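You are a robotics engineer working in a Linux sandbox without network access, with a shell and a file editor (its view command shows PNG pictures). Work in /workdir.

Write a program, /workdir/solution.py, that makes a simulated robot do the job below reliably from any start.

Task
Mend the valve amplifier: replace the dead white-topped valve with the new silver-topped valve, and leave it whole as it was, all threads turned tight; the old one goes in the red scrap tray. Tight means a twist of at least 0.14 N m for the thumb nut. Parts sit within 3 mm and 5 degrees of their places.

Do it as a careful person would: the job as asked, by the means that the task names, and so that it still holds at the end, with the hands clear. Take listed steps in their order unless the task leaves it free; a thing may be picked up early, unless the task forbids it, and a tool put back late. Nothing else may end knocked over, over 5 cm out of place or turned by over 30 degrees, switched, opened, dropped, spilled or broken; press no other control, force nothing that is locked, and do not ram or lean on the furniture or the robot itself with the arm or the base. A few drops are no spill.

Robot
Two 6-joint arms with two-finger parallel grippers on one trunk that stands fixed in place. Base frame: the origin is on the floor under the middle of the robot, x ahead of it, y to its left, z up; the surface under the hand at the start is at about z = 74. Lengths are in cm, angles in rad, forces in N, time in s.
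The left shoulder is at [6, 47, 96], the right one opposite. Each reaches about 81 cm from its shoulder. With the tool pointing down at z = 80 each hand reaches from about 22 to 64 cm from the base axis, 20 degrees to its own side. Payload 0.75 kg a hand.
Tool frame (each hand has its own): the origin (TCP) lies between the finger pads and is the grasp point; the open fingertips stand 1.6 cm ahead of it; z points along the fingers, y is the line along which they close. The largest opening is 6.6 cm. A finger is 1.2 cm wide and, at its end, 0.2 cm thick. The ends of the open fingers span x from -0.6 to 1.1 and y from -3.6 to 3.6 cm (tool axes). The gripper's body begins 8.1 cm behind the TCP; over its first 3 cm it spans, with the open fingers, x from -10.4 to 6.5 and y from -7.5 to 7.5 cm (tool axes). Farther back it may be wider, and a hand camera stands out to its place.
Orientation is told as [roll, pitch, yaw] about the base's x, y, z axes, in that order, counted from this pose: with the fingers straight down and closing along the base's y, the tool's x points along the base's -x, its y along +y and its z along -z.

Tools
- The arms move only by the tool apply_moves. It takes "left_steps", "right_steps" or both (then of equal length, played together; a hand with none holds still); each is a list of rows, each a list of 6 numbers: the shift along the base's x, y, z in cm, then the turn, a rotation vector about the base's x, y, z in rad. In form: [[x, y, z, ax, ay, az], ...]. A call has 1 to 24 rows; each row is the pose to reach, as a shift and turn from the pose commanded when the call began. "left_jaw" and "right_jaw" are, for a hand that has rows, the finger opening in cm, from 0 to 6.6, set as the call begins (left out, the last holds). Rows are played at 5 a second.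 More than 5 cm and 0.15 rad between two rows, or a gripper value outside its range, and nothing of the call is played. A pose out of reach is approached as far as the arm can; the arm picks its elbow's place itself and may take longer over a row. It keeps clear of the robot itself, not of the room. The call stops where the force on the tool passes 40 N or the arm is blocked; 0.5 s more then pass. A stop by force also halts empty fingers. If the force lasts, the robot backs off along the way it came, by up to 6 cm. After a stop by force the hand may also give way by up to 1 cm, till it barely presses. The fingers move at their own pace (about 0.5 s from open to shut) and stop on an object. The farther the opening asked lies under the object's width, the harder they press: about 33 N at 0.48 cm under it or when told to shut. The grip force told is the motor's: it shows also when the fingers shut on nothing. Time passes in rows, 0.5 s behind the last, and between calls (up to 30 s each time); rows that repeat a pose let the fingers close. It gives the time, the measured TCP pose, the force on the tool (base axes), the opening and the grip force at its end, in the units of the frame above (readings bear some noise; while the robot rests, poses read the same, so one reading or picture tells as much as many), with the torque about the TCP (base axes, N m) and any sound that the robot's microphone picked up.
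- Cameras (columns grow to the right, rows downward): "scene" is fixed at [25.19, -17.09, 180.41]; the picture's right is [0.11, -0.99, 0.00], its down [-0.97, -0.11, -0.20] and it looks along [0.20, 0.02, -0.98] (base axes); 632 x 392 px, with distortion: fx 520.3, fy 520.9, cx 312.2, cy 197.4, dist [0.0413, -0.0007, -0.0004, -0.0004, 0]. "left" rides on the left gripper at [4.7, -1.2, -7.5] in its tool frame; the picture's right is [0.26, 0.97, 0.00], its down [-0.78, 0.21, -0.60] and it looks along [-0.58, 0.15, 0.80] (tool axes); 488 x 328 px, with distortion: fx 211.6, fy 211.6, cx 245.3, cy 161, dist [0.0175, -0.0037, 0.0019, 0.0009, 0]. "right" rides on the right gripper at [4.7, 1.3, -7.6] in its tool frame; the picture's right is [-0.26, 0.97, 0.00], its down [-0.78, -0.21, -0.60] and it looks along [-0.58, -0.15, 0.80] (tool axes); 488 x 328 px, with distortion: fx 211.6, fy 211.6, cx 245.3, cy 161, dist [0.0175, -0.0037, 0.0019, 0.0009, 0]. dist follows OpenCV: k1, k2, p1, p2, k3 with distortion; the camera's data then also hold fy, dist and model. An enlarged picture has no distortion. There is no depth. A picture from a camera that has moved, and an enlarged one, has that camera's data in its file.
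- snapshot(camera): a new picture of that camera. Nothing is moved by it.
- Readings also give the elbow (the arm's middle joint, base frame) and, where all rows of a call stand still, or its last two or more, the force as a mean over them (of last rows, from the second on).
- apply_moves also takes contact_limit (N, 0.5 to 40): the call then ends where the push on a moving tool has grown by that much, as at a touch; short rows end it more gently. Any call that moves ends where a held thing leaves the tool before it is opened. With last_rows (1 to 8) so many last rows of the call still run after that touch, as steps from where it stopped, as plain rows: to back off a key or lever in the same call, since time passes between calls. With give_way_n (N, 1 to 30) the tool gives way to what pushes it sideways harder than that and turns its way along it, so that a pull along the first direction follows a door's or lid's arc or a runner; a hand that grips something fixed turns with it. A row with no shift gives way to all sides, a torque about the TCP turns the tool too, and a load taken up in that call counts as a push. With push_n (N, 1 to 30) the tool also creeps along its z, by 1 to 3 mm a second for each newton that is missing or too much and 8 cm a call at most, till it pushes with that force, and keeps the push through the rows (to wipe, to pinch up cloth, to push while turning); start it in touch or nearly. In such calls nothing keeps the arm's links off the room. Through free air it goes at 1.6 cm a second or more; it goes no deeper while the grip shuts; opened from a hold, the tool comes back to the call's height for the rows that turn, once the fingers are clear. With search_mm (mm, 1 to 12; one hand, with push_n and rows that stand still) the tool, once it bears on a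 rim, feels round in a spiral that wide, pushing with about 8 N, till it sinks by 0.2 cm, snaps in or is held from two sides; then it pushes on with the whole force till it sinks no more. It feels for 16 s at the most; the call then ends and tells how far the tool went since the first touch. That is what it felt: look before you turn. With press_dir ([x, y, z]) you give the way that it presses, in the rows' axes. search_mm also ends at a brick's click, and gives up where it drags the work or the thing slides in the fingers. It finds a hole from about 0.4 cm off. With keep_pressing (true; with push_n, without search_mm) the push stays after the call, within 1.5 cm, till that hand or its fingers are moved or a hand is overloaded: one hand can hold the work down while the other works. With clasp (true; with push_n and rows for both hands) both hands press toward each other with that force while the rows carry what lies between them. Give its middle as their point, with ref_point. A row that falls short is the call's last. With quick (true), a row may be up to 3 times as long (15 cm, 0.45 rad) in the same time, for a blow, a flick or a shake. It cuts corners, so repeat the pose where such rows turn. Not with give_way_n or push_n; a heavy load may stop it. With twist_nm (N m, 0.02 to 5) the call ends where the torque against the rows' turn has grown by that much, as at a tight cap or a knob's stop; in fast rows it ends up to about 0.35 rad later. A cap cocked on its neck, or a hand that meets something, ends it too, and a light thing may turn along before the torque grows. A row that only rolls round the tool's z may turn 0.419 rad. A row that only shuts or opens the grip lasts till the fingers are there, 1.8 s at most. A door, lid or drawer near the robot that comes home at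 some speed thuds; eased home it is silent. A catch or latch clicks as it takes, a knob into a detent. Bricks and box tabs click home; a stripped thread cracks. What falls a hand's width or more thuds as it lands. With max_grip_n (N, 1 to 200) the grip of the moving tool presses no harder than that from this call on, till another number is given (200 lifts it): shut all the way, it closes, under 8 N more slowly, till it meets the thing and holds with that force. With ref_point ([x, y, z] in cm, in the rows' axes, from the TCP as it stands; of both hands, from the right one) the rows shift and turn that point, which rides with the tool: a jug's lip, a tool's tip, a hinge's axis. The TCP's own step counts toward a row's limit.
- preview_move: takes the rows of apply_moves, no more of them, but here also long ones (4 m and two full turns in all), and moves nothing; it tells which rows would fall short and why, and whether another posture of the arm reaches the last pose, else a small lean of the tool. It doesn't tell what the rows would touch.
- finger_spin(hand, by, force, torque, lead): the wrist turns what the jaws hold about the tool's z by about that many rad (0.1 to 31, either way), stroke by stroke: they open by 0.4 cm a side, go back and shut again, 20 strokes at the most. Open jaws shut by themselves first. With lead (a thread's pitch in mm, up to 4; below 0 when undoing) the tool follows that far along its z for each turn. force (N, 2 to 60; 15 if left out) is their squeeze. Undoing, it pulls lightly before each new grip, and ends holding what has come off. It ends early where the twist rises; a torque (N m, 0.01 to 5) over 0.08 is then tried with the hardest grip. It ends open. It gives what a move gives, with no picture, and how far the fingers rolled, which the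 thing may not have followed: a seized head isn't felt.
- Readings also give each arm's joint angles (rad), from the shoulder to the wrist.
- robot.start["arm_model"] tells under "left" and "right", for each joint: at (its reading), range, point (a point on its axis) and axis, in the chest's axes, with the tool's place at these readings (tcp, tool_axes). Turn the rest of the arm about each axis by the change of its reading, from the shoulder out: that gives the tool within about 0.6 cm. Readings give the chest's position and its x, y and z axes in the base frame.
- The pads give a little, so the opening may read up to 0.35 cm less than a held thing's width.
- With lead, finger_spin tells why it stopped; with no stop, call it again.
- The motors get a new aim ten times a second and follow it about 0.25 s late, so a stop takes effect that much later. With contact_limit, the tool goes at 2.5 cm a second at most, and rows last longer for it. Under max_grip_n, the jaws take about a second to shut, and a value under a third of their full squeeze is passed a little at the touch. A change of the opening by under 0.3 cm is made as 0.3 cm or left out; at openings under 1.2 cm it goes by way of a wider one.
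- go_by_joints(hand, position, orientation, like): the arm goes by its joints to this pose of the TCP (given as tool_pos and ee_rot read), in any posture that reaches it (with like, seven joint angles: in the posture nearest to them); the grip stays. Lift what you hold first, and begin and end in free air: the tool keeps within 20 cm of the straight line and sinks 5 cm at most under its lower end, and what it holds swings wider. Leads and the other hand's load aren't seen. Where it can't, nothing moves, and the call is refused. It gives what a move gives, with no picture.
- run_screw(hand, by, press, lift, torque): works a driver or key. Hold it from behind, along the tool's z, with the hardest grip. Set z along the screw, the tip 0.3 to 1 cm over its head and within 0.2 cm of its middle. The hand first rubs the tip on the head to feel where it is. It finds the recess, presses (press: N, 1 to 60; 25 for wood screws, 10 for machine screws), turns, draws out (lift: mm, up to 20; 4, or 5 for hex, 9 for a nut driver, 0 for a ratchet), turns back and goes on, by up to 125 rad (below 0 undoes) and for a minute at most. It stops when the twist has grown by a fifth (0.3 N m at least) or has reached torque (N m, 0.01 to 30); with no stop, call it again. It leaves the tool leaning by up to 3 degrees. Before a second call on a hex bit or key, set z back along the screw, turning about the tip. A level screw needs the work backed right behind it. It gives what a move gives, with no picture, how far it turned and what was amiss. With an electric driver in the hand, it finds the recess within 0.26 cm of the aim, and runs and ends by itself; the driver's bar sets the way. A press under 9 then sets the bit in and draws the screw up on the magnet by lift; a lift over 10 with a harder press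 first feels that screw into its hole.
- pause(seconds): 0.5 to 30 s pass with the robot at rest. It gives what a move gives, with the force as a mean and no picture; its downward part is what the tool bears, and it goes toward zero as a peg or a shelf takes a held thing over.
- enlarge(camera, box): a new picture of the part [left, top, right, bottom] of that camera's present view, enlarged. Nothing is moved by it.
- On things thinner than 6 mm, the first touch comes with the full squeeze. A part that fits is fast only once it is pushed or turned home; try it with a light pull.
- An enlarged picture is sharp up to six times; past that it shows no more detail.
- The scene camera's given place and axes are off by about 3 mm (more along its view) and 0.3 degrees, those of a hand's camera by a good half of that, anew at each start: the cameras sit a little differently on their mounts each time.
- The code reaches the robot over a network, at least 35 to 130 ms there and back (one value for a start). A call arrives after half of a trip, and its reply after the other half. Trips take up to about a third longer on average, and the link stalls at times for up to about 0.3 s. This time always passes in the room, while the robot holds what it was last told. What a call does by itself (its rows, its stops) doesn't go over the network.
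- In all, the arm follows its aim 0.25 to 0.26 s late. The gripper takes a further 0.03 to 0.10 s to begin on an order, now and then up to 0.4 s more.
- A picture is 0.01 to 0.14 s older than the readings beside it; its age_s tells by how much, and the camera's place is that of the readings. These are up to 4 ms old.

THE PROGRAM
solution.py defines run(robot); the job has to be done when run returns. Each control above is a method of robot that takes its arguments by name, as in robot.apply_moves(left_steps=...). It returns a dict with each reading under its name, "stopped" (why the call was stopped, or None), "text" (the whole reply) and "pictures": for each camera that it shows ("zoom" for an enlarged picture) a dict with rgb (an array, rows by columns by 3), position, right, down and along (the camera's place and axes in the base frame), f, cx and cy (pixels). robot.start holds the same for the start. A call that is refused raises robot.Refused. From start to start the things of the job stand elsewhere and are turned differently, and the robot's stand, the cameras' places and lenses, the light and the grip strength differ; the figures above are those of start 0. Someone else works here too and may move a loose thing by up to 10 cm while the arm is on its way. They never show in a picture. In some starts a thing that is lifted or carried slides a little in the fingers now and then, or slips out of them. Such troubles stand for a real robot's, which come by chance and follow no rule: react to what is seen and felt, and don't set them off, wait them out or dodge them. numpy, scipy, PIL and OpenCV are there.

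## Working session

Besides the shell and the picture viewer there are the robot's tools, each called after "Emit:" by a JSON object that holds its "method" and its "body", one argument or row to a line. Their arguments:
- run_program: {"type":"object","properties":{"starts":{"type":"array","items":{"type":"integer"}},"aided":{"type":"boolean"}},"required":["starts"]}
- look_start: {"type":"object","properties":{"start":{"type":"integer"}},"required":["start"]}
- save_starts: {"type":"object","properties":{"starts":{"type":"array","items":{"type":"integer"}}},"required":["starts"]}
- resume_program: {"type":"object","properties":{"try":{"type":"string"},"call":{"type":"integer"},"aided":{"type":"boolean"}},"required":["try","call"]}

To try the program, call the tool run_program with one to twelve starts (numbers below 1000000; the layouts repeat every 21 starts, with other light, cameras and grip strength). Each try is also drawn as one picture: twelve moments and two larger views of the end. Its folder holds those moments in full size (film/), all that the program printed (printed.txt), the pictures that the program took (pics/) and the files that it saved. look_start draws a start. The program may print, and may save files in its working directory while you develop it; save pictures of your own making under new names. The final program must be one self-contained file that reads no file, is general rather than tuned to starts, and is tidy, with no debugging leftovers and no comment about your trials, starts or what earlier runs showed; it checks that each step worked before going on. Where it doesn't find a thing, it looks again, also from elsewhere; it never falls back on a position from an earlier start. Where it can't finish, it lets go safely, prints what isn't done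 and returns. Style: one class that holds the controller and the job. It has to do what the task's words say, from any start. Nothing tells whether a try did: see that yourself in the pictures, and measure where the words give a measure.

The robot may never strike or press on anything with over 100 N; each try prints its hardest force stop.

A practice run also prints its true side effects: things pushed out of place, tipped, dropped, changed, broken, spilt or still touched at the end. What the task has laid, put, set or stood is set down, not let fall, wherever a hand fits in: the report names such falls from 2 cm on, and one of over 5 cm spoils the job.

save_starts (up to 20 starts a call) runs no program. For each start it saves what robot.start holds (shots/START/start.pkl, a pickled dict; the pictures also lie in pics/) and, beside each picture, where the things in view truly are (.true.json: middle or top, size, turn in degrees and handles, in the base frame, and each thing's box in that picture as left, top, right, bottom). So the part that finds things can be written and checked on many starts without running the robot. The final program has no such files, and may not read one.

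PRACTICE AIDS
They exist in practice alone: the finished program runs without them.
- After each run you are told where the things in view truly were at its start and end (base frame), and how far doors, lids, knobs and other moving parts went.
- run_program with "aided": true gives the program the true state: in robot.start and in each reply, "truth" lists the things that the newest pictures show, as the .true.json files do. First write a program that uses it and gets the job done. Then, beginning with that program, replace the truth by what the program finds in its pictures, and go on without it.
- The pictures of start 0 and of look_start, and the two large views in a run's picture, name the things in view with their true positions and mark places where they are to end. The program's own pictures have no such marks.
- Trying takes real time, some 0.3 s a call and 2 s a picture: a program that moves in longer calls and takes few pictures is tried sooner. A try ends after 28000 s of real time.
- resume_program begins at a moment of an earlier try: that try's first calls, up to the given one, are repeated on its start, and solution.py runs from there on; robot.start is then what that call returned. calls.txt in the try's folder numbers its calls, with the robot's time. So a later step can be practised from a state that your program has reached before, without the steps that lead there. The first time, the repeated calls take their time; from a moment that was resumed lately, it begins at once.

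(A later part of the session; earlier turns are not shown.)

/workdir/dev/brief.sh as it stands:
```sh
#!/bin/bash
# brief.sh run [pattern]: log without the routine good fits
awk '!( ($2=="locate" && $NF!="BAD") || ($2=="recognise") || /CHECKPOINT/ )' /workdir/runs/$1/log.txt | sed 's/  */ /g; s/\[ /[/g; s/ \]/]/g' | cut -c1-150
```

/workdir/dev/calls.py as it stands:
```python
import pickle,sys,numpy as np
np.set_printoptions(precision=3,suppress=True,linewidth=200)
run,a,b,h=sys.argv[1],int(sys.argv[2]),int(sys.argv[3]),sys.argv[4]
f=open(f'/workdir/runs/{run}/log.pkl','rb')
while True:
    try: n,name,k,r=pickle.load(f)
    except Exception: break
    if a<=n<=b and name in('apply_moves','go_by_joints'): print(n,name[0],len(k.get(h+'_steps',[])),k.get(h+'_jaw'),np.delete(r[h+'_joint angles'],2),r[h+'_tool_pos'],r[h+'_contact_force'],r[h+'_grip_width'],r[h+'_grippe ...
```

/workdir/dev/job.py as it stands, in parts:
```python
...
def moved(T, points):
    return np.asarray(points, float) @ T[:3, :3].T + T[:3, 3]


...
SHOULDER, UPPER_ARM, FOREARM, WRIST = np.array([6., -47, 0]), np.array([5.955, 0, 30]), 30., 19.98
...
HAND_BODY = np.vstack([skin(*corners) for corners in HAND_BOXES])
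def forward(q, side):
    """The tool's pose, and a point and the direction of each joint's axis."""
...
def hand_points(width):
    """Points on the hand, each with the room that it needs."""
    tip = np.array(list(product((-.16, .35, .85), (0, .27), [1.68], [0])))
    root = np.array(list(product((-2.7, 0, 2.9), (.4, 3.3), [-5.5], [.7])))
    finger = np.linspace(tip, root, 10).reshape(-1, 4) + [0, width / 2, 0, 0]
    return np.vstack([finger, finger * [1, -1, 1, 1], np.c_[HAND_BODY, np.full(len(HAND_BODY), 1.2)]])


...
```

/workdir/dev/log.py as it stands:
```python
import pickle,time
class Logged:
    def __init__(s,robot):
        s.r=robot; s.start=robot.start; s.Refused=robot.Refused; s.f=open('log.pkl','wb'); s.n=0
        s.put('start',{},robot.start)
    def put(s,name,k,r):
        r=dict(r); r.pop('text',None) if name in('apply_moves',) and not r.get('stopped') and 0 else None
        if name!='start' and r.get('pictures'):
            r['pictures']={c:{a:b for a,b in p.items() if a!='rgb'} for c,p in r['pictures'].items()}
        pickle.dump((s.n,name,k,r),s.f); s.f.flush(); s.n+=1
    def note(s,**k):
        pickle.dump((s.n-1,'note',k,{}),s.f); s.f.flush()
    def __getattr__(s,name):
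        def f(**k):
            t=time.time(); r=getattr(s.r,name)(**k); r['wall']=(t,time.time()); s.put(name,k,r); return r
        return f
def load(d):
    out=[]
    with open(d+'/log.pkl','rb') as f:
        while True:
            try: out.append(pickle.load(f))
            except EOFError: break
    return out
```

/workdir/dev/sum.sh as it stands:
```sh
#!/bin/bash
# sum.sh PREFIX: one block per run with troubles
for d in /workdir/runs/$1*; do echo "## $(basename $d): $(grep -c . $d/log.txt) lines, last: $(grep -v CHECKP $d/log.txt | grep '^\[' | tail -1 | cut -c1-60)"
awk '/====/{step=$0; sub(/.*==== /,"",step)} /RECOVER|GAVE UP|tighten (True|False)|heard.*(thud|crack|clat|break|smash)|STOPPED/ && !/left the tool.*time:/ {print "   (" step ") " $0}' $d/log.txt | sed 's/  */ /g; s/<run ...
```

Emit:
{"method": "run_program", "body": {
  "starts": [117,118,119,120,121,122,123,124,125,126,131,137]
}}

```text
start 117: the program ran to its end; ended at 1158 s after 829 calls; force stops 1, the hardest at 40 N; side effects: none; picture: runs/044_start117/film.png
truly, at the start (base frame, cm): valve cage middle [45.7, -5.0, 82.6], turned -90.0 degrees; silver-topped valve middle [32.3, 1.4, 75.5], turned -62.0 degrees; thumb nut middle [45.7, 2.8, 88.2], turned -90.0 degrees; thumb nut middle [45.7, -12.8, 88.2], turned -90.0 degrees; dead white-topped valve middle [45.7, -7.4, 81.1], turned -90.0 degrees; amp scrap top [46.0, 18.2, 74.4], turned -90.0 degrees; red scrap tray middle [46.0, 18.2, 75.4], turned -90.0 degrees; amplifier chassis middle [48.0, -5.0, 81.3], turned -90.0 degrees
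truly, at the end (base frame, cm): valve cage middle [45.6, -5.1, 82.6], turned -90.0 degrees; silver-topped valve middle [45.6, -7.4, 81.1], turned -91.0 degrees; thumb nut middle [45.7, 2.8, 88.2], turned 19.0 degrees; thumb nut middle [45.6, -12.8, 88.2], turned 0.0 degrees; dead white-topped valve middle [45.6, 18.2, 75.9], turned -179.0 degrees; amp scrap top [46.0, 18.2, 74.4], turned -90.0 degrees; pickup cover middle [51.5, 51.5, 74.9], turned -90.0 degrees; red scrap tray middle [46.0, 18.2, 75.4], turned -90.0 degrees; cream coil middle [47.5, 64.0, 74.6], turned -86.0 degrees
Trouble: the cage is not where it was.
Trouble: the left arm was stopped (stopped in row 16 (left hand): the force on the tool passed its limit at 40 N (the readings are from after the stop); the commanded pose is now the measured one).

start 118: the program ran to its end; ended at 1003 s after 745 calls; force stops 0; side effects: none; picture: runs/044_start118/film.png
truly, at the start (base frame, cm): valve cage middle [45.7, -15.0, 82.6], turned -90.0 degrees; silver-topped valve middle [45.7, -12.6, 81.1], turned -90.0 degrees; silver-topped valve middle [53.4, -35.6, 75.5], turned -55.0 degrees; thumb nut middle [45.7, -7.2, 88.2], turned -90.0 degrees; thumb nut middle [45.7, -22.8, 88.2], turned -90.0 degrees; dead white-topped valve middle [45.7, -17.4, 81.1], turned -90.0 degrees; amp scrap top [46.0, 8.2, 74.4], turned -90.0 degrees; red scrap tray middle [46.0, 8.2, 75.4], turned -90.0 degrees; amplifier chassis middle [48.0, -15.0, 81.3], turned -90.0 degrees
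truly, at the end (base frame, cm): valve cage middle [45.3, -15.2, 82.6], turned -89.0 degrees; silver-topped valve middle [45.4, -12.7, 81.1], turned -89.0 degrees; thumb nut middle [45.3, -7.3, 88.2], turned -11.0 degrees; thumb nut middle [45.6, -22.9, 88.2], turned -3.0 degrees; dead white-topped valve middle [45.8, 7.6, 75.9], turned -178.0 degrees; amp scrap top [46.6, 8.2, 74.4], turned -91.0 degrees; pickup cover middle [51.5, 41.5, 74.9], turned -90.0 degrees; cream coil middle [47.5, 54.0, 74.6], turned -86.0 degrees; black coil middle [54.0, 54.0, 74.6], turned -93.0 degrees; amplifier chassis middle [47.7, -15.0, 81.3], turned -89.0 degrees

start 119: the program ran to its end; ended at 1111 s after 820 calls; force stops 0; side effects: none; picture: runs/044_start119/film.png
truly, at the start (base frame, cm): valve cage middle [45.7, -5.0, 82.6], turned -90.0 degrees; silver-topped valve middle [45.7, -2.6, 81.1], turned -90.0 degrees; silver-topped valve middle [57.2, -26.1, 75.5], turned -81.0 degrees; thumb nut middle [45.7, 2.8, 88.2], turned -90.0 degrees; thumb nut middle [45.7, -12.8, 88.2], turned -90.0 degrees; dead white-topped valve middle [45.7, -7.4, 81.1], turned -90.0 degrees; amp scrap top [46.0, 18.2, 74.4], turned -90.0 degrees; amplifier chassis middle [47.9, -5.0, 81.3], turned -90.0 degrees; red scrap tray middle [46.0, 18.2, 75.4], turned -90.0 degrees
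truly, at the end (base frame, cm): valve cage middle [45.6, -5.1, 82.6], turned -90.0 degrees; thumb nut middle [45.7, 2.8, 88.2], turned 118.0 degrees; thumb nut middle [45.7, -12.8, 88.2], turned -25.0 degrees; dead white-topped valve middle [45.5, 18.3, 75.9], turned -179.0 degrees; amp scrap top [46.0, 18.2, 74.4], turned -90.0 degrees; pickup cover middle [51.5, 51.5, 74.9], turned -90.0 degrees; red scrap tray middle [46.0, 18.2, 75.4], turned -90.0 degrees; cream coil middle [47.5, 64.0, 74.6], turned -86.0 degrees
Trouble: the right hand does not get to its place.

start 120: the program ran to its end; ended at 1089 s after 816 calls; force stops 0; side effects: none; picture: runs/044_start120/film.png
truly, at the start (base frame, cm): valve cage middle [50.7, -15.0, 82.6], turned -90.0 degrees; silver-topped valve middle [50.7, -12.6, 81.1], turned -90.0 degrees; silver-topped valve middle [56.6, -41.4, 75.5], turned -109.0 degrees; thumb nut middle [50.7, -7.2, 88.2], turned -90.0 degrees; thumb nut middle [50.7, -22.8, 88.2], turned -90.0 degrees; dead white-topped valve middle [50.7, -17.4, 81.1], turned -90.0 degrees; amp scrap top [51.0, 8.2, 74.4], turned -90.0 degrees; amplifier chassis middle [53.0, -15.0, 81.3], turned -90.0 degrees; red scrap tray middle [51.0, 8.2, 75.4], turned -90.0 degrees
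truly, at the end (base frame, cm): valve cage middle [50.7, -14.9, 82.6], turned -90.0 degrees; silver-topped valve middle [50.7, -12.6, 81.1], turned -90.0 degrees; silver-topped valve middle [50.7, -17.4, 81.1], turned 0.0 degrees; thumb nut middle [50.7, -7.2, 88.2], turned 51.0 degrees; thumb nut middle [50.7, -22.8, 88.2], turned -20.0 degrees; dead white-topped valve middle [50.3, 8.5, 75.9], turned -178.0 degrees; amp scrap top [51.0, 8.2, 74.4], turned -90.0 degrees; cream coil middle [52.5, 54.0, 74.6], turned -86.0 degrees; pickup cover middle [56.5, 41.5, 74.9], turned -90.0 degrees

start 121: the program ran to its end; ended at 1002 s after 727 calls; force stops 0; side effects: none; picture: runs/044_start121/film.png
truly, at the start (base frame, cm): valve cage middle [45.7, -5.0, 82.6], turned -90.0 degrees; silver-topped valve middle [37.1, -33.7, 75.5], turned -41.0 degrees; thumb nut middle [45.7, 2.8, 88.2], turned -90.0 degrees; thumb nut middle [45.7, -12.8, 88.2], turned -90.0 degrees; dead white-topped valve middle [45.7, -7.4, 81.1], turned -90.0 degrees; amp scrap top [46.0, 18.2, 74.4], turned -90.0 degrees; amplifier chassis middle [47.9, -5.0, 81.3], turned -90.0 degrees; red scrap tray middle [46.0, 18.2, 75.4], turned -90.0 degrees
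truly, at the end (base frame, cm): valve cage middle [45.6, -5.0, 82.6], turned -90.0 degrees; thumb nut middle [45.7, 2.8, 88.2], turned 33.0 degrees; thumb nut middle [45.7, -12.8, 88.2], turned -49.0 degrees; dead white-topped valve middle [45.8, 18.3, 75.9], turned -179.0 degrees; amp scrap top [46.5, 18.2, 74.4], turned -91.0 degrees; pickup cover middle [51.5, 51.5, 74.9], turned -90.0 degrees; red scrap tray middle [46.5, 18.2, 75.4], turned -91.0 degrees; cream coil middle [47.5, 64.0, 74.6], turned -86.0 degrees

start 122: the program ran to its end; ended at 1059 s after 780 calls; force stops 0; side effects: none; picture: runs/044_start122/film.png
truly, at the start (base frame, cm): valve cage middle [45.7, -15.0, 82.6], turned -90.0 degrees; silver-topped valve middle [45.7, -12.6, 81.1], turned -90.0 degrees; silver-topped valve middle [54.9, -38.3, 75.5], turned 155.0 degrees; thumb nut middle [45.7, -7.2, 88.2], turned -90.0 degrees; thumb nut middle [45.7, -22.8, 88.2], turned -90.0 degrees; dead white-topped valve middle [45.7, -17.4, 81.1], turned -90.0 degrees; amp scrap top [46.0, 8.2, 74.4], turned -90.0 degrees; amplifier chassis middle [48.0, -15.0, 81.3], turned -90.0 degrees; red scrap tray middle [46.0, 8.2, 75.4], turned -90.0 degrees
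truly, at the end (base frame, cm): valve cage middle [45.6, -15.0, 82.6], turned -90.0 degrees; thumb nut middle [45.7, -7.2, 88.2], turned -3.0 degrees; thumb nut middle [45.7, -22.8, 88.2], turned -8.0 degrees; dead white-topped valve middle [45.8, 7.7, 75.9], turned -179.0 degrees; amp scrap top [46.5, 8.2, 74.4], turned -91.0 degrees; pickup cover middle [51.5, 41.5, 74.9], turned -90.0 degrees; cream coil middle [47.5, 54.0, 74.6], turned -86.0 degrees; black coil middle [54.0, 54.0, 74.6], turned -93.0 degrees; amplifier chassis middle [47.9, -15.0, 81.3], turned -90.0 degrees

start 123: the program ran to its end; ended at 92 s after 80 calls; force stops 0; side effects: none; picture: runs/044_start123/film.png
truly, at the start (base frame, cm): valve cage middle [45.7, -15.0, 82.6], turned -90.0 degrees; silver-topped valve middle [45.7, -12.6, 81.1], turned -90.0 degrees; silver-topped valve middle [30.9, -18.3, 75.5], turned 175.0 degrees; thumb nut middle [45.7, -7.2, 88.2], turned -90.0 degrees; thumb nut middle [45.7, -22.8, 88.2], turned -90.0 degrees; dead white-topped valve middle [45.7, -17.4, 81.1], turned -90.0 degrees; amp scrap top [46.0, 8.2, 74.4], turned -90.0 degrees; red scrap tray middle [46.0, 8.2, 75.4], turned -90.0 degrees; amplifier chassis middle [47.9, -15.0, 81.3], turned -90.0 degrees
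truly, at the end (base frame, cm): valve cage middle [45.7, -15.0, 82.6], turned -90.0 degrees; silver-topped valve middle [45.7, -12.6, 81.1], turned -90.0 degrees; silver-topped valve middle [30.9, -18.3, 75.5], turned 175.0 degrees; thumb nut middle [45.7, -7.2, 88.2], turned -90.0 degrees; thumb nut middle [45.7, -22.8, 88.2], turned -90.0 degrees; dead white-topped valve middle [45.7, -17.4, 81.1], turned -90.0 degrees; amp scrap top [46.0, 8.2, 74.4], turned -90.0 degrees; pickup cover middle [51.5, 41.5, 74.9], turned -90.0 degrees; cream coil middle [47.5, 54.0, 74.6], turned -86.0 degrees; black coil middle [54.0, 54.0, 74.6], turned -93.0 degrees; amplifier chassis middle [47.9, -15.0, 81.3], turned -90.0 degrees
Trouble: the right arm was stopped (out of reach).
Trouble: the right arm was stopped (out of reach).
Trouble: the right arm was stopped (out of reach).
Trouble: the right arm was stopped (out of reach).
Trouble: the right arm was stopped (out of reach).
Trouble: the right arm was stopped (out of reach).
Trouble: the right arm was stopped (out of reach).

start 124: the program ran to its end; ended at 1107 s after 863 calls; force stops 0; side effects: none; picture: runs/044_start124/film.png
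truly, at the start (base frame, cm): valve cage middle [50.7, -15.0, 82.6], turned -90.0 degrees; silver-topped valve middle [50.7, -12.6, 81.1], turned -90.0 degrees; silver-topped valve middle [35.5, -33.9, 75.5], turned 104.0 degrees; thumb nut middle [50.7, -7.2, 88.2], turned -90.0 degrees; thumb nut middle [50.7, -22.8, 88.2], turned -90.0 degrees; dead white-topped valve middle [50.7, -17.4, 81.1], turned -90.0 degrees; amp scrap top [51.0, 8.2, 74.4], turned -90.0 degrees; red scrap tray middle [51.0, 8.2, 75.4], turned -90.0 degrees; amplifier chassis middle [53.0, -15.0, 81.3], turned -90.0 degrees
truly, at the end (base frame, cm): valve cage middle [50.6, -15.0, 82.6], turned -90.0 degrees; silver-topped valve middle [50.7, -17.4, 81.1], turned -2.0 degrees; thumb nut middle [50.7, -7.2, 88.2], turned 89.0 degrees; thumb nut middle [50.7, -22.8, 88.2], turned -1.0 degrees; dead white-topped valve middle [50.9, 7.8, 75.9], turned -179.0 degrees; amp scrap top [51.0, 8.2, 74.4], turned -90.0 degrees; pickup cover middle [56.5, 41.5, 74.9], turned -90.0 degrees; cream coil middle [52.5, 54.0, 74.6], turned -86.0 degrees
Trouble: the retainer is not where it was.

start 125: the program ran to its end; ended at 1138 s after 809 calls; force stops 0; side effects: none; picture: runs/044_start125/film.png
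truly, at the start (base frame, cm): valve cage middle [45.7, -5.0, 82.6], turned -90.0 degrees; silver-topped valve middle [45.7, -2.6, 81.1], turned -90.0 degrees; silver-topped valve middle [35.2, 2.1, 75.5], turned -29.0 degrees; thumb nut middle [45.7, 2.8, 88.2], turned -90.0 degrees; thumb nut middle [45.7, -12.8, 88.2], turned -90.0 degrees; dead white-topped valve middle [45.7, -7.4, 81.1], turned -90.0 degrees; amp scrap top [46.0, 18.2, 74.4], turned -90.0 degrees; amplifier chassis middle [47.9, -5.0, 81.3], turned -90.0 degrees; red scrap tray middle [46.0, 18.2, 75.4], turned -90.0 degrees; amplifier leaflet middle [70.5, -11.7, 87.3], turned -95.0 degrees
truly, at the end (base frame, cm): valve cage middle [45.6, -4.9, 82.6], turned -90.0 degrees; silver-topped valve middle [45.6, -2.6, 81.1], turned -90.0 degrees; silver-topped valve middle [45.6, -7.4, 81.1], turned -1.0 degrees; thumb nut middle [45.6, 2.8, 88.2], turned 119.0 degrees; thumb nut middle [45.7, -12.8, 88.2], turned 0.0 degrees; dead white-topped valve middle [45.7, 17.3, 75.9], turned -178.0 degrees; amp scrap top [46.0, 18.2, 74.4], turned -90.0 degrees; pickup cover middle [51.5, 51.5, 74.9], turned -90.0 degrees; red scrap tray middle [46.0, 18.2, 75.4], turned -90.0 degrees; cream coil middle [47.5, 64.0, 74.6], turned -86.0 degrees

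start 126: the program ran to its end; ended at 1037 s after 780 calls; force stops 0; side effects: none; picture: runs/044_start126/film.png
truly, at the start (base frame, cm): valve cage middle [45.7, -15.0, 82.6], turned -90.0 degrees; silver-topped valve middle [45.7, -12.6, 81.1], turned -90.0 degrees; silver-topped valve middle [46.0, -29.9, 75.5], turned 88.0 degrees; thumb nut middle [45.7, -7.2, 88.2], turned -90.0 degrees; thumb nut middle [45.7, -22.8, 88.2], turned -90.0 degrees; dead white-topped valve middle [45.7, -17.4, 81.1], turned -90.0 degrees; amp scrap top [46.0, 8.2, 74.4], turned -90.0 degrees; red scrap tray middle [46.0, 8.2, 75.4], turned -90.0 degrees; amplifier chassis middle [48.0, -15.0, 81.3], turned -90.0 degrees
truly, at the end (base frame, cm): valve cage middle [45.6, -15.0, 82.6], turned -90.0 degrees; silver-topped valve middle [45.7, -12.6, 81.1], turned -90.0 degrees; thumb nut middle [45.7, -7.2, 88.2], turned 8.0 degrees; thumb nut middle [45.7, -22.8, 88.2], turned -44.0 degrees; dead white-topped valve middle [48.6, 8.0, 75.9], turned 0.0 degrees; amp scrap top [46.4, 8.2, 74.4], turned -90.0 degrees; pickup cover middle [51.5, 41.5, 74.9], turned -90.0 degrees; cream coil middle [47.5, 54.0, 74.6], turned -86.0 degrees; black coil middle [54.0, 54.0, 74.6], turned -93.0 degrees; amplifier chassis middle [47.9, -15.0, 81.3], turned -90.0 degrees

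start 131: the program ran to its end; ended at 1257 s after 984 calls; force stops 0; side effects: none; picture: runs/044_start131/film.png
truly, at the start (base frame, cm): valve cage middle [45.7, -5.0, 82.6], turned -90.0 degrees; silver-topped valve middle [45.7, -2.6, 81.1], turned -90.0 degrees; silver-topped valve middle [58.5, -30.5, 75.5], turned 99.0 degrees; thumb nut middle [45.7, 2.8, 88.2], turned -90.0 degrees; thumb nut middle [45.7, -12.8, 88.2], turned -90.0 degrees; dead white-topped valve middle [45.7, -7.4, 81.1], turned -90.0 degrees; amp scrap top [46.0, 18.2, 74.4], turned -90.0 degrees; amplifier chassis middle [48.0, -5.0, 81.3], turned -90.0 degrees; red scrap tray middle [46.0, 18.2, 75.4], turned -90.0 degrees; amplifier leaflet middle [71.7, -1.9, 87.3], turned -96.0 degrees
truly, at the end (base frame, cm): valve cage middle [45.7, -4.9, 82.6], turned -90.0 degrees; thumb nut middle [45.7, 2.8, 88.2], turned 82.0 degrees; thumb nut middle [45.7, -12.8, 88.2], turned -9.0 degrees; dead white-topped valve middle [45.5, 18.3, 75.9], turned -2.0 degrees; amp scrap top [46.0, 18.2, 74.4], turned -90.0 degrees; pickup cover middle [51.5, 51.5, 74.9], turned -90.0 degrees; red scrap tray middle [46.0, 18.2, 75.4], turned -90.0 degrees; cream coil middle [47.5, 64.0, 74.6], turned -86.0 degrees

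start 137: the program ran to its end; ended at 1108 s after 803 calls; force stops 0; side effects: none; picture: runs/044_start137/film.png
truly, at the start (base frame, cm): valve cage middle [45.7, -15.0, 82.6], turned -90.0 degrees; silver-topped valve middle [57.2, -36.2, 75.5], turned 98.0 degrees; thumb nut middle [45.7, -7.2, 88.2], turned -90.0 degrees; thumb nut middle [45.7, -22.8, 88.2], turned -90.0 degrees; amp scrap top [46.0, 8.2, 74.4], turned -90.0 degrees; amplifier chassis middle [47.9, -15.0, 81.3], turned -90.0 degrees; red scrap tray middle [46.0, 8.2, 75.4], turned -90.0 degrees; amplifier leaflet middle [79.4, -26.4, 87.3], turned -98.0 degrees
truly, at the end (base frame, cm): valve cage middle [45.5, -15.1, 82.6], turned -90.0 degrees; thumb nut middle [45.5, -7.3, 88.2], turned -2.0 degrees; thumb nut middle [45.5, -22.9, 88.2], turned -46.0 degrees; dead white-topped valve middle [45.6, 8.3, 75.9], turned -1.0 degrees; amp scrap top [46.0, 8.2, 74.4], turned -90.0 degrees; pickup cover middle [51.5, 41.5, 74.9], turned -90.0 degrees; cream coil middle [47.5, 54.0, 74.6], turned -86.0 degrees; black coil middle [54.0, 54.0, 74.6], turned -93.0 degrees; amplifier chassis middle [47.8, -15.1, 81.3], turned -90.0 degrees
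Trouble: the retainer is not where it was.
```

```bash
cd /workdir; dev/sum.sh 044 150 8 | grep -v "tighten True"; dev/brief.sh 044_start123 | head -30 | cut -c1-250; grep -m2 STOPPED runs/044_start123/log.txt; dev/brief.sh 044_start117 | sed -n '/==== 16/,/END/p' | grep -v inspect | cut -c1-130
```

```text
## 044_start117: 457 lines, last: [1158s c829] END
 (14 put the cage back) [810s c579] RECOVER the cage is not where it was
 (16 tighten the left nut) STOPPED:  16 (left hand): the force on the tool passed its limit at 40 N (the readings are from after the stop)
 (16 tighten the left nut) [1116s c787] RECOVER the left ( 16 (left hand): the force on the tool passed its limit at 40 N (the readings are from after
## 044_start118: 418 lines, last: [1003s c745] END
## 044_start119: 434 lines, last: [1111s c820] END
 (6 pull the left cap) [411s c259] RECOVER the right hand does not get to its place
## 044_start120: 448 lines, last: [1089s c816] END
## 044_start121: 416 lines, last: [1002s c727] END
## 044_start122: 447 lines, last: [1059s c780] END
## 044_start123: 64 lines, last: [92s c80] END
 (1 stand the new valve up) STOPPED: None ['time: 37.7', "right hand out of reach, approached as far as the arm can: row 2 (row 2: the arm would meet 
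 (1 stand the new valve up) STOPPED: None ['time: 38.5', "right hand out of reach, approached as far as the arm can: row 1 (row 1: the arm would meet 
 (1 stand the new valve up) [38s c27] RECOVER the right (out of reach)
 (1 stand the new valve up) STOPPED: None ['time: 45.0', "right hand out of reach, approached as far as the arm can: row 2 (row 2: the arm would meet 
 (1 stand the new valve up) STOPPED: None ['time: 45.8', "right hand out of reach, approached as far as the arm can: row 1 (row 1: the arm would meet 
 (1 stand the new valve up) [46s c35] RECOVER the right (out of reach)
 (1 stand the new valve up) STOPPED: None ['time: 52.6', "right hand out of reach, approached as far as the arm can: row 1 (row 1: the arm would meet 
 (1 stand the new valve up) STOPPED: None ['time: 53.4', "right hand out of reach, approached as far as the arm can: row 1 (row 1: the arm would meet 
## 044_start124: 459 lines, last: [1107s c863] END
 (11 put the retainer back) [597s c438] RECOVER the retainer is not where it was
 (16 tighten the left nut) [1052s c809] tighten False [ 0. 0. 0.06 -0.04 0.09 -0.01 0.09 -0.01 0.03 0.07 0.07 0.04 0.07 0.01 0. 0.02 0.02 -0.02 0.04 0
 (16 tighten the left nut) [1078s c836] tighten False [ 0.06 0.02 0.04 0. 0.04 0.02 0.02 0.05 0.06 -0.02 0.08 0.03 0.05 0.03 -0.01 0.04 0.02 -0.03 0.0
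## 044_start125: 447 lines, last: [1138s c809] END
## 044_start126: 452 lines, last: [1037s c780] END
## 044_start131: 493 lines, last: [1257s c984] END
 (16 tighten the left nut) [1232s c962] tighten False [0.04 0.05 0.01 0.06 0.06 0.07 0.05 0.03 0.02 0.04 0.07 0.06 0.01 0.02 0.02 0. 0.02 0. 0.04 0.01
## 044_start137: 462 lines, last: [1108s c803] END
 (11 put the retainer back) [657s c456] RECOVER the retainer is not where it was
[0s c0] ==== 0 find the things
 mount left 0.95 [0.22 -0.01 -0.05]
 mount right 0.83 [-0.14 0.05 -0.03]
 v5 tint 0.02 of 4
 v7 tint 0.69 of 121
 v9 tint 0.39 of 121
 v10 locate l 0.00 n0 far 0.0 [0. 0. 0.] [0. 0. 0.] BAD
 v12 tint 0.59 of 121
[25s c21] ==== 1 stand the new valve up
[25s c21] plan new valve 0.82 0.3s right [1.13 0.46 2.18 -1.04 0.49 -1.11] -> [-0.25 -22.16 2.26] [-0.09 0.91 1.41 0.75 1.61 -2.55]
 v14 spot new valve 0.59 n91 [-11.95 -3.4 1.45] by [0.03 0.17 -0.02] [-0. -0. -0.5] 
 STOPPED: None ['time: 37.7', "right hand out of reach, approached as far as the arm can: row 2 (row 2: the arm would meet the robot's body; short by 
 STOPPED: None ['time: 38.5', "right hand out of reach, approached as far as the arm can: row 1 (row 1: the arm would meet the robot's body; short by 
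[38s c27] RECOVER <run_path>.Trouble: the right arm was stopped (out of reach)
[42s c30] plan new valve 0.82 0.2s right [1.14 0.46 2.17 -1.03 0.49 -1.12] -> [-0.25 -22.16 2.26] [-0.09 0.9 1.44 0.74 1.59 -2.57]
 v16 spot new valve 0.58 n92 [-11.94 -3.41 1.45] by [0.01 -0.01 -0.02] [-0. -0. -0.] 
 STOPPED: None ['time: 45.0', "right hand out of reach, approached as far as the arm can: row 2 (row 2: the arm would meet the robot's body; short by 
 STOPPED: None ['time: 45.8', "right hand out of reach, approached as far as the arm can: row 1 (row 1: the arm would meet the robot's body; short by 
[46s c35] RECOVER <run_path>.Trouble: the right arm was stopped (out of reach)
[49s c38] plan new valve 0.82 0.1s right [1.15 0.46 2.17 -1.02 0.49 -1.12] -> [-0.25 -22.16 2.26] [-0.08 0.9 1.44 0.74 1.58 -2.57]
 v18 spot new valve 0.59 n101 [-11.83 -3.33 1.39] by [0.12 0.08 -0.09] [-0. -0.2 0.2] 
 STOPPED: None ['time: 52.6', "right hand out of reach, approached as far as the arm can: row 1 (row 1: the arm would meet the robot's body; short by 
 STOPPED: None ['time: 53.4', "right hand out of reach, approached as far as the arm can: row 1 (row 1: the arm would meet the robot's body; short by 
[53s c43] RECOVER <run_path>.Trouble: the right arm was stopped (out of reach)
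[56s c46] plan new valve 0.82 0.3s right [1.15 0.46 2.17 -1.03 0.49 -1.13] -> [-0.25 -22.16 2.26] [-0.08 0.9 1.44 0.74 1.58 -2.57]
 v20 spot new valve 0.61 n95 [-11.86 -3.37 1.41] by [-0.04 -0.04 -0.06] [-0. -0.1 -0.1] 
 STOPPED: None ['time: 59.7', "right hand out of reach, approached as far as the arm can: row 1 (row 1: the arm would meet the robot's body; short by 
 STOPPED: None ['time: 60.5', "right hand out of reach, approached as far as the arm can: row 1 (row 1: the arm would meet the robot's body; short by 
[60s c51] RECOVER <run_path>.Trouble: the right arm was stopped (out of reach)
[64s c54] plan new valve 0.82 0.3s right [1.15 0.46 2.17 -1.02 0.49 -1.12] -> [-0.25 -22.16 2.26] [-0.08 0.9 1.45 0.74 1.58 -2.57]
     STOPPED: None ['time: 37.7', "right hand out of reach, approached as far as the arm can: row 2 (row 2: the arm would meet the robot's body; short by 0.8 cm and 0.0 rad)", "right joints allow a turn about the tool's z of: [4.363, 0.0]"]
     STOPPED: None ['time: 38.5', "right hand out of reach, approached as far as the arm can: row 1 (row 1: the arm would meet the robot's body; short by 0.8 cm and 0.017 rad)", "right joints allow a turn about the tool's z of: [4.363, 0.0]"]
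[992s c711] ==== 16 tighten the left nut
[992s c711] plan left nut 4.92 1.1s left [0.93 0.66 1.64 -0. 0.78 -0.63] -> [0. 7.8 13.5] [0.86 0.94 0.62 -0. 1.49 -2.27]
 v142 spot left nut 0.67 n72 [-11.21 16.04 0.05] by [0. 0.09 0.05] [0. -0. 0.] 
 trim [0.1 0.12 0.53] -> [0.21 -0.19 0.61] [-0.6 -0.5 0.1] 7 calls
 settled [0.27 -0.22 0.2] [-4.2 6. 3.3]
[1013s c728] grasp left nut 2.11 [2.1 -2.1 -1.6]
 trim [0.08 -0.14 0.48] -> [0.04 -0.09 0.34] [-3.2 -2.7 -0.1] 4 calls
 settled [0.1 0.13 -0.81] [-13.5 14.7 -2.1]
[1040s c749] height left nut seen 0.34 joints [0.1 0.13 0.34] force [-13.5 14.7 -2.1]
 trim [0.07 0.02 -0.18] -> [0.07 0.02 -0.18] [-1.7 -2. -0.2] 0 calls
[1049s c752] stroke 2.88 3.27 -0.01 [4. -3.9 1.5] tips 0.72 -> 1.32
 trim [0.08 -0.09 0.42] -> [0.01 0.12 -0.23] [-2.1 -1.8 0.1] 4 calls
[1059s c758] stroke -2.87 2.08 0.0 [13.9 -16.8 3.1] tips 0.49 -> 0.42
 trim [0.06 0.16 -0.17] -> [0.06 0.16 -0.17] [-2.2 -1.9 0.] 0 calls
[1064s c760] stroke 2.87 3.27 0.02 [-3.3 3.8 -0.8] tips 0.65 -> 1.11
 trim [0.12 -0. 0.29] -> [0.12 -0. 0.29] [-2.5 -2.2 0.1] 0 calls
[1069s c762] stroke -2.88 2.11 0.04 [-2.3 3. 0.2] tips 1.11 -> 1.07
 trim [0.1 0.04 0.28] -> [0.1 0.04 0.28] [-2.7 -2.2 0.] 0 calls
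[1074s c764] stroke 2.87 3.3 -0.02 [-3.1 5.5 -1.] tips 1.07 -> 0.80
 trim [0.07 0.08 0.02] -> [0.07 0.08 0.02] [-2.3 -2.1 0.1] 0 calls
[1079s c766] stroke -2.87 2.08 0.08 [-14.2 15.9 -1.9] tips 0.86 -> 0.80
 trim [0.16 0.05 0.12] -> [0.16 0.05 0.12] [-2.5 -2.2 0.] 0 calls
[1084s c768] stroke 2.88 3.27 -0.04 [1.4 0.1 2.2] tips 0.87 -> 1.29
 trim [0.12 -0. 0.54] -> [-0. -0.01 -0.08] [-2.1 -1.9 -0.1] 5 calls
[1094s c775] stroke -2.87 2.08 0.01 [-1.2 2.2 -2.7] tips 0.53 -> 0.52
 trim [0.09 -0.03 0.11] -> [0.09 -0.03 0.11] [-2.3 -2.1 -0.1] 0 calls
[1100s c777] stroke 2.87 3.27 0.02 [-7. 8.4 -5.6] tips 0.82 -> 0.40
 trim [-0.04 0. -0.31] -> [0.12 -0.01 0.07] [-2.1 -1.8 -0.] 2 calls
[1107s c781] stroke -2.88 2.08 -0.01 [1.9 -3.1 1.3] tips 0.78 -> 0.70
 trim [0.17 -0.04 0.35] -> [-0.01 -0.07 -0.3] [-2.3 -1.7 0.] 4 calls
 STOPPED: stopped in row 16 (left hand): the force on the tool passed its limit at 40 N (the readings are from after the stop); th
[1116s c787] RECOVER <run_path>.Trouble: the left arm was stopped (stopped in row 16 (left hand): the force on the tool passed its
 v149 spot left nut 0.64 n66 [0.01 7.81 13.53] by [0.01 0.01 -0.02] [0. 0. 0.] 
 trim [0.15 -0.28 0.74] -> [0. -0.08 0.54] [-2.8 -1.8 -0.2] 5 calls
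 settled [-0.19 0.11 0.05] [-2.9 3.7 0.3]
[1151s c825] tighten True [0.02 0.06 0.06 0.05 0.07 0.08 0.06 0.07 0.06 0.06 0.05 0.03 0.02 0.03 0.13 0.16 0.13 0.2 0.15 0.2 0.27]
[1153s c827] ==== 17 put the dead valve in the tray
[1158s c829] END
```

```bash
cd /workdir; dev/brief.sh 044_start119 | sed -n '/==== 6/,/==== 7/p' | cut -c1-130 | head -12; python3 dev/calls.py 044_start119 247 259 right; for r in 124 137 117; do grep -A8 -B1 "is not where it was" runs/044_start$r/log.txt | grep "spot\|RECOV" | cut -c1-130; done; cat > /tmp/t9.py <<'EOF'
import sys, glob; sys.path.insert(0, '/workdir/dev')
from mock import *
from log import load
rows = []
for d in sorted(glob.glob('/workdir/runs/0[34]*')):
    try: L = load(d)
    except Exception as e: continue
    for n, name, k, r in L:
        if name in ('apply_moves',):
            for h, side in ('right', 1), ('left', -1):
                if h + '_steps' in k:
                    q = np.delete(r[h + '_joint angles'], 2); T, pts, ax = forward(q, side); sh = SHOULDER * [1, side, 1] + [0, 0, 96]
                    P = moved(T, np.vstack([HAND_BODY, hand_points(3.)[:, :3]])) + sh; i = P[:, 0].argmin()
                    rows.append((round(P[i, 0], 1), P[i, 1:].round(0), 'wrist', (pts[4] + sh).round(0), 'lowest', P[P[:, 2].argmin()].round(1), 'BODY' if "robot's body" in r['text'] else '', d.split('/')[-1], n))
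seen = {}
for r in sorted(rows, key=lambda r: r[0]):
    key = (r[6], r[7]); seen[key] = seen.get(key, 0) + 1
    if seen[key] <= 1 and (r[0] < 19.2 or r[6]): print(*r)
EOF
python3 /tmp/t9.py | head -40
```

```text
[389s c244] ==== 6 pull the left cap
[389s c244] plan left cap 1.06 0.3s right [0.8 0.95 0.71 0.21 1.31 2.34] -> [-16. -19.5 0.] [0.76 0.54 1.94 -0.01 0.99 -0.01]
 v44 spot left cap 0.65 n40 [0.01 5.59 11.35] by [0.01 -0.01 0.03] [0. 0. 0.] 
[411s c259] RECOVER <run_path>.Trouble: the right hand does not get to its place
[413s c261] plan left cap 1.32 0.5s right [0.88 0.86 0.87 -0.03 1.14 0.11] -> [-16. -19.5 0.] [0.93 0.42 2.18 -0.5 0.67 2.14]
 v46 spot left cap 0.65 n66 [0.05 5.62 11.34] by [0.05 0.02 0.02] [0. -0. -0.] 
 trim [0.07 0.23 0.67] -> [-0.03 0.02 0.] [-0.2 -0.2 0.2] 8 calls
 settled [-0.03 0.02 0.] [-7.3 -10. -0.7]
[431s c276] grasp left cap 1.38 [2. 1.8 0.9]
 heard: pop call 277
 v47 locate r 0.00 n0 far 0.0 [0. 0. 0.] [0. 0. 0.] BAD
 v47 inspect left cap 0.75 n17 [-0.06 -0.01 -0.01] [0. -0.3 -0.] 
249 a 2 None [0.798 0.925 0.682 0.213 1.346 2.342] [45.9, -0.3, 89.04] [6.2, 6.3, 3.2] 2.78 0.1 0.03 
250 a 2 None [0.799 0.922 0.737 0.216 1.292 2.334] [45.77, -0.28, 87.59] [2.5, 0.6, 2.5] 2.78 0.2 0.01 
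251 a 1 None [0.799 0.937 0.719 0.216 1.299 2.334] [45.79, -0.17, 87.21] [-16.0, -15.7, -2.0] 2.78 0.0 -0.02 
252 a 2 None [0.799 0.932 0.66  0.211 1.367 2.346] [45.79, -0.2, 89.27] [0.0, 1.0, -5.7] 2.78 0.1 -0.06 
253 a 3 None [0.799 0.925 0.7   0.211 1.319 2.342] [45.92, -0.14, 88.46] [16.5, 16.4, 0.1] 2.78 0.1 0.07 
254 a 1 None [0.799 0.934 0.679 0.209 1.346 2.349] [45.8, -0.22, 88.57] [-15.0, -16.4, -2.6] 2.78 0.1 -0.03 
255 a 3 None [0.799 0.937 0.721 0.211 1.302 2.339] [45.77, -0.27, 87.17] [-7.8, -7.2, 0.5] 2.78 0.1 0.02 
256 a 2 None [0.801 0.927 0.67  0.211 1.356 2.354] [45.74, -0.14, 89.24] [0.8, 1.0, -6.8] 2.78 0.1 -0.04 
257 a 3 None [0.803 0.944 0.695 0.213 1.326 2.34 ] [45.63, -0.09, 87.52] [-5.9, -7.0, 1.8] 2.78 0.1 0.04 
258 a 1 None [0.803 0.948 0.695 0.201 1.314 2.34 ] [45.93, -0.12, 87.29] [4.0, 4.7, 2.7] 2.78 0.1 0.03 
259 a 1 None [0.803 0.946 0.716 0.206 1.307 2.34 ] [45.68, -0.31, 86.71] [8.6, 8.0, 0.3] 2.78 0.0 0.01 
  v86 spot retainer 0.02 n167 [ -7.17 -33.17  -0.  ] by [ 0.9  -0.33 -0.  ] [-0.  -0.  -1.7] BAD
[597s c438] RECOVER <run_path>.Trouble: the retainer is not where it was
  v90 spot retainer 0.67 n174 [-14.65 -33.92   0.12] by [0.18 0.02 0.12] [-0.3 -0.1  0.5] 
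  v91 spot retainer 0.15 n168 [ -7.28 -32.99   0.  ] by [1.1  0.01 0.  ] [ 0.  -0.  -0.7] BAD
[657s c456] RECOVER <run_path>.Trouble: the retainer is not where it was
  v95 spot retainer 0.67 n176 [ -3.62 -37.18   0.03] by [ 0.03 -0.15  0.03] [-0.2 -0.1  0.4] 
  v118 spot cage 0.30 n112 [-16.81   2.17   0.09] by [0.26 0.18 0.09] [ 0.2 -0.1 -0.1] BAD
[810s c579] RECOVER <run_path>.Trouble: the cage is not where it was
5.0 [-18.  93.] wrist [ 10. -19.  93.] lowest [13.  -7.6 83.7]  034_start73 285
5.5 [-18.  94.] wrist [ 11. -19.  93.] lowest [12.9 -6.9 84. ]  035_start87 312
5.8 [-18.  94.] wrist [ 11. -19.  93.] lowest [  9.7 -10.6  84. ]  034_start68 275
6.0 [-18.  94.] wrist [ 11. -19.  93.] lowest [13.7 -7.2 83.7]  031_start43 257
6.7 [-17.  93.] wrist [ 12. -19.  93.] lowest [ 11.1 -10.7  83.7]  031_start46 260
6.8 [ 6. 98.] wrist [ 14.   1. 106.] lowest [13.   5.7 84.7]  030_start62 596
6.9 [-18.  93.] wrist [ 12. -19.  94.] lowest [ 11.6 -11.5  83.7]  035_start96 376
7.2 [ 6. 97.] wrist [ 14.   1. 105.] lowest [13.5  5.9 83.5] BODY 030_start62 600
7.4 [-18.  94.] wrist [ 13. -19.  94.] lowest [ 12.1 -11.5  83.9]  030_start54 267
10.2 [-18.  88.] wrist [ 17. -18.  98.] lowest [ 29.3 -20.4  80.5] BODY 035_start102 23
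10.3 [-18.  88.] wrist [ 17. -18.  98.] lowest [ 29.3 -20.2  80.5]  035_start102 24
11.6 [-15.  88.] wrist [ 20. -17.  98.] lowest [ 29.7 -17.8  78.4]  044_start123 60
11.6 [-14.  89.] wrist [ 20. -17.  98.] lowest [ 29.7 -17.7  78.5] BODY 044_start123 74
12.9 [-19.  87.] wrist [ 20. -26.  93.] lowest [ 18.2 -14.9  83.3]  043_start115 344
13.3 [-18.  87.] wrist [ 20. -26.  93.] lowest [ 18.6 -14.1  83.6]  035_start100 294
13.4 [-18.  87.] wrist [ 21. -26.  93.] lowest [ 18.6 -14.4  83.5]  044_start137 386
13.5 [-40.  88.] wrist [ 21. -39.  98.] lowest [ 32.3 -40.8  79.9] BODY 030_start43 40
13.5 [-40.  88.] wrist [ 21. -39.  98.] lowest [ 32.2 -40.9  79.9]  030_start43 41
14.0 [-18.  87.] wrist [ 21. -26.  93.] lowest [ 17.  -19.   83.9]  044_start131 381
14.4 [-18.  87.] wrist [ 21. -26.  93.] lowest [ 17.4 -19.2  83.6]  043_start109 308
14.9 [-18.  87.] wrist [ 22. -27.  94.] lowest [ 17.9 -19.6  84. ]  035_start88 302
16.9 [-50.  89.] wrist [ 25. -56.  99.] lowest [ 26.  -50.3  78.2]  043_start116 445
16.9 [-50.  86.] wrist [ 25. -56.  96.] lowest [ 26.  -50.2  75.4] BODY 043_start116 449
17.3 [-19.  89.] wrist [ 22. -20.  89.] lowest [ 32.8 -32.8  74.9]  042_start87 209
18.3 [-21.  82.] wrist [ 25. -23.  92.] lowest [ 32.8 -33.3  74.8]  035_start104 63
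18.5 [-19.  83.] wrist [ 24. -21.  94.] lowest [ 35.9 -29.1  77.9]  044_start125 61
19.0 [-54.  87.] wrist [ 27. -54.  99.] lowest [ 28.6 -50.5  77.2]  034_start71 364
19.1 [ 39. 112.] wrist [ 27.  40. 125.] lowest [ 26.3  41.9 102.8]  031_start44 19
19.1 [-39. 113.] wrist [ 27. -40. 125.] lowest [ 26.2 -40.8 103. ]  044_start122 20
```

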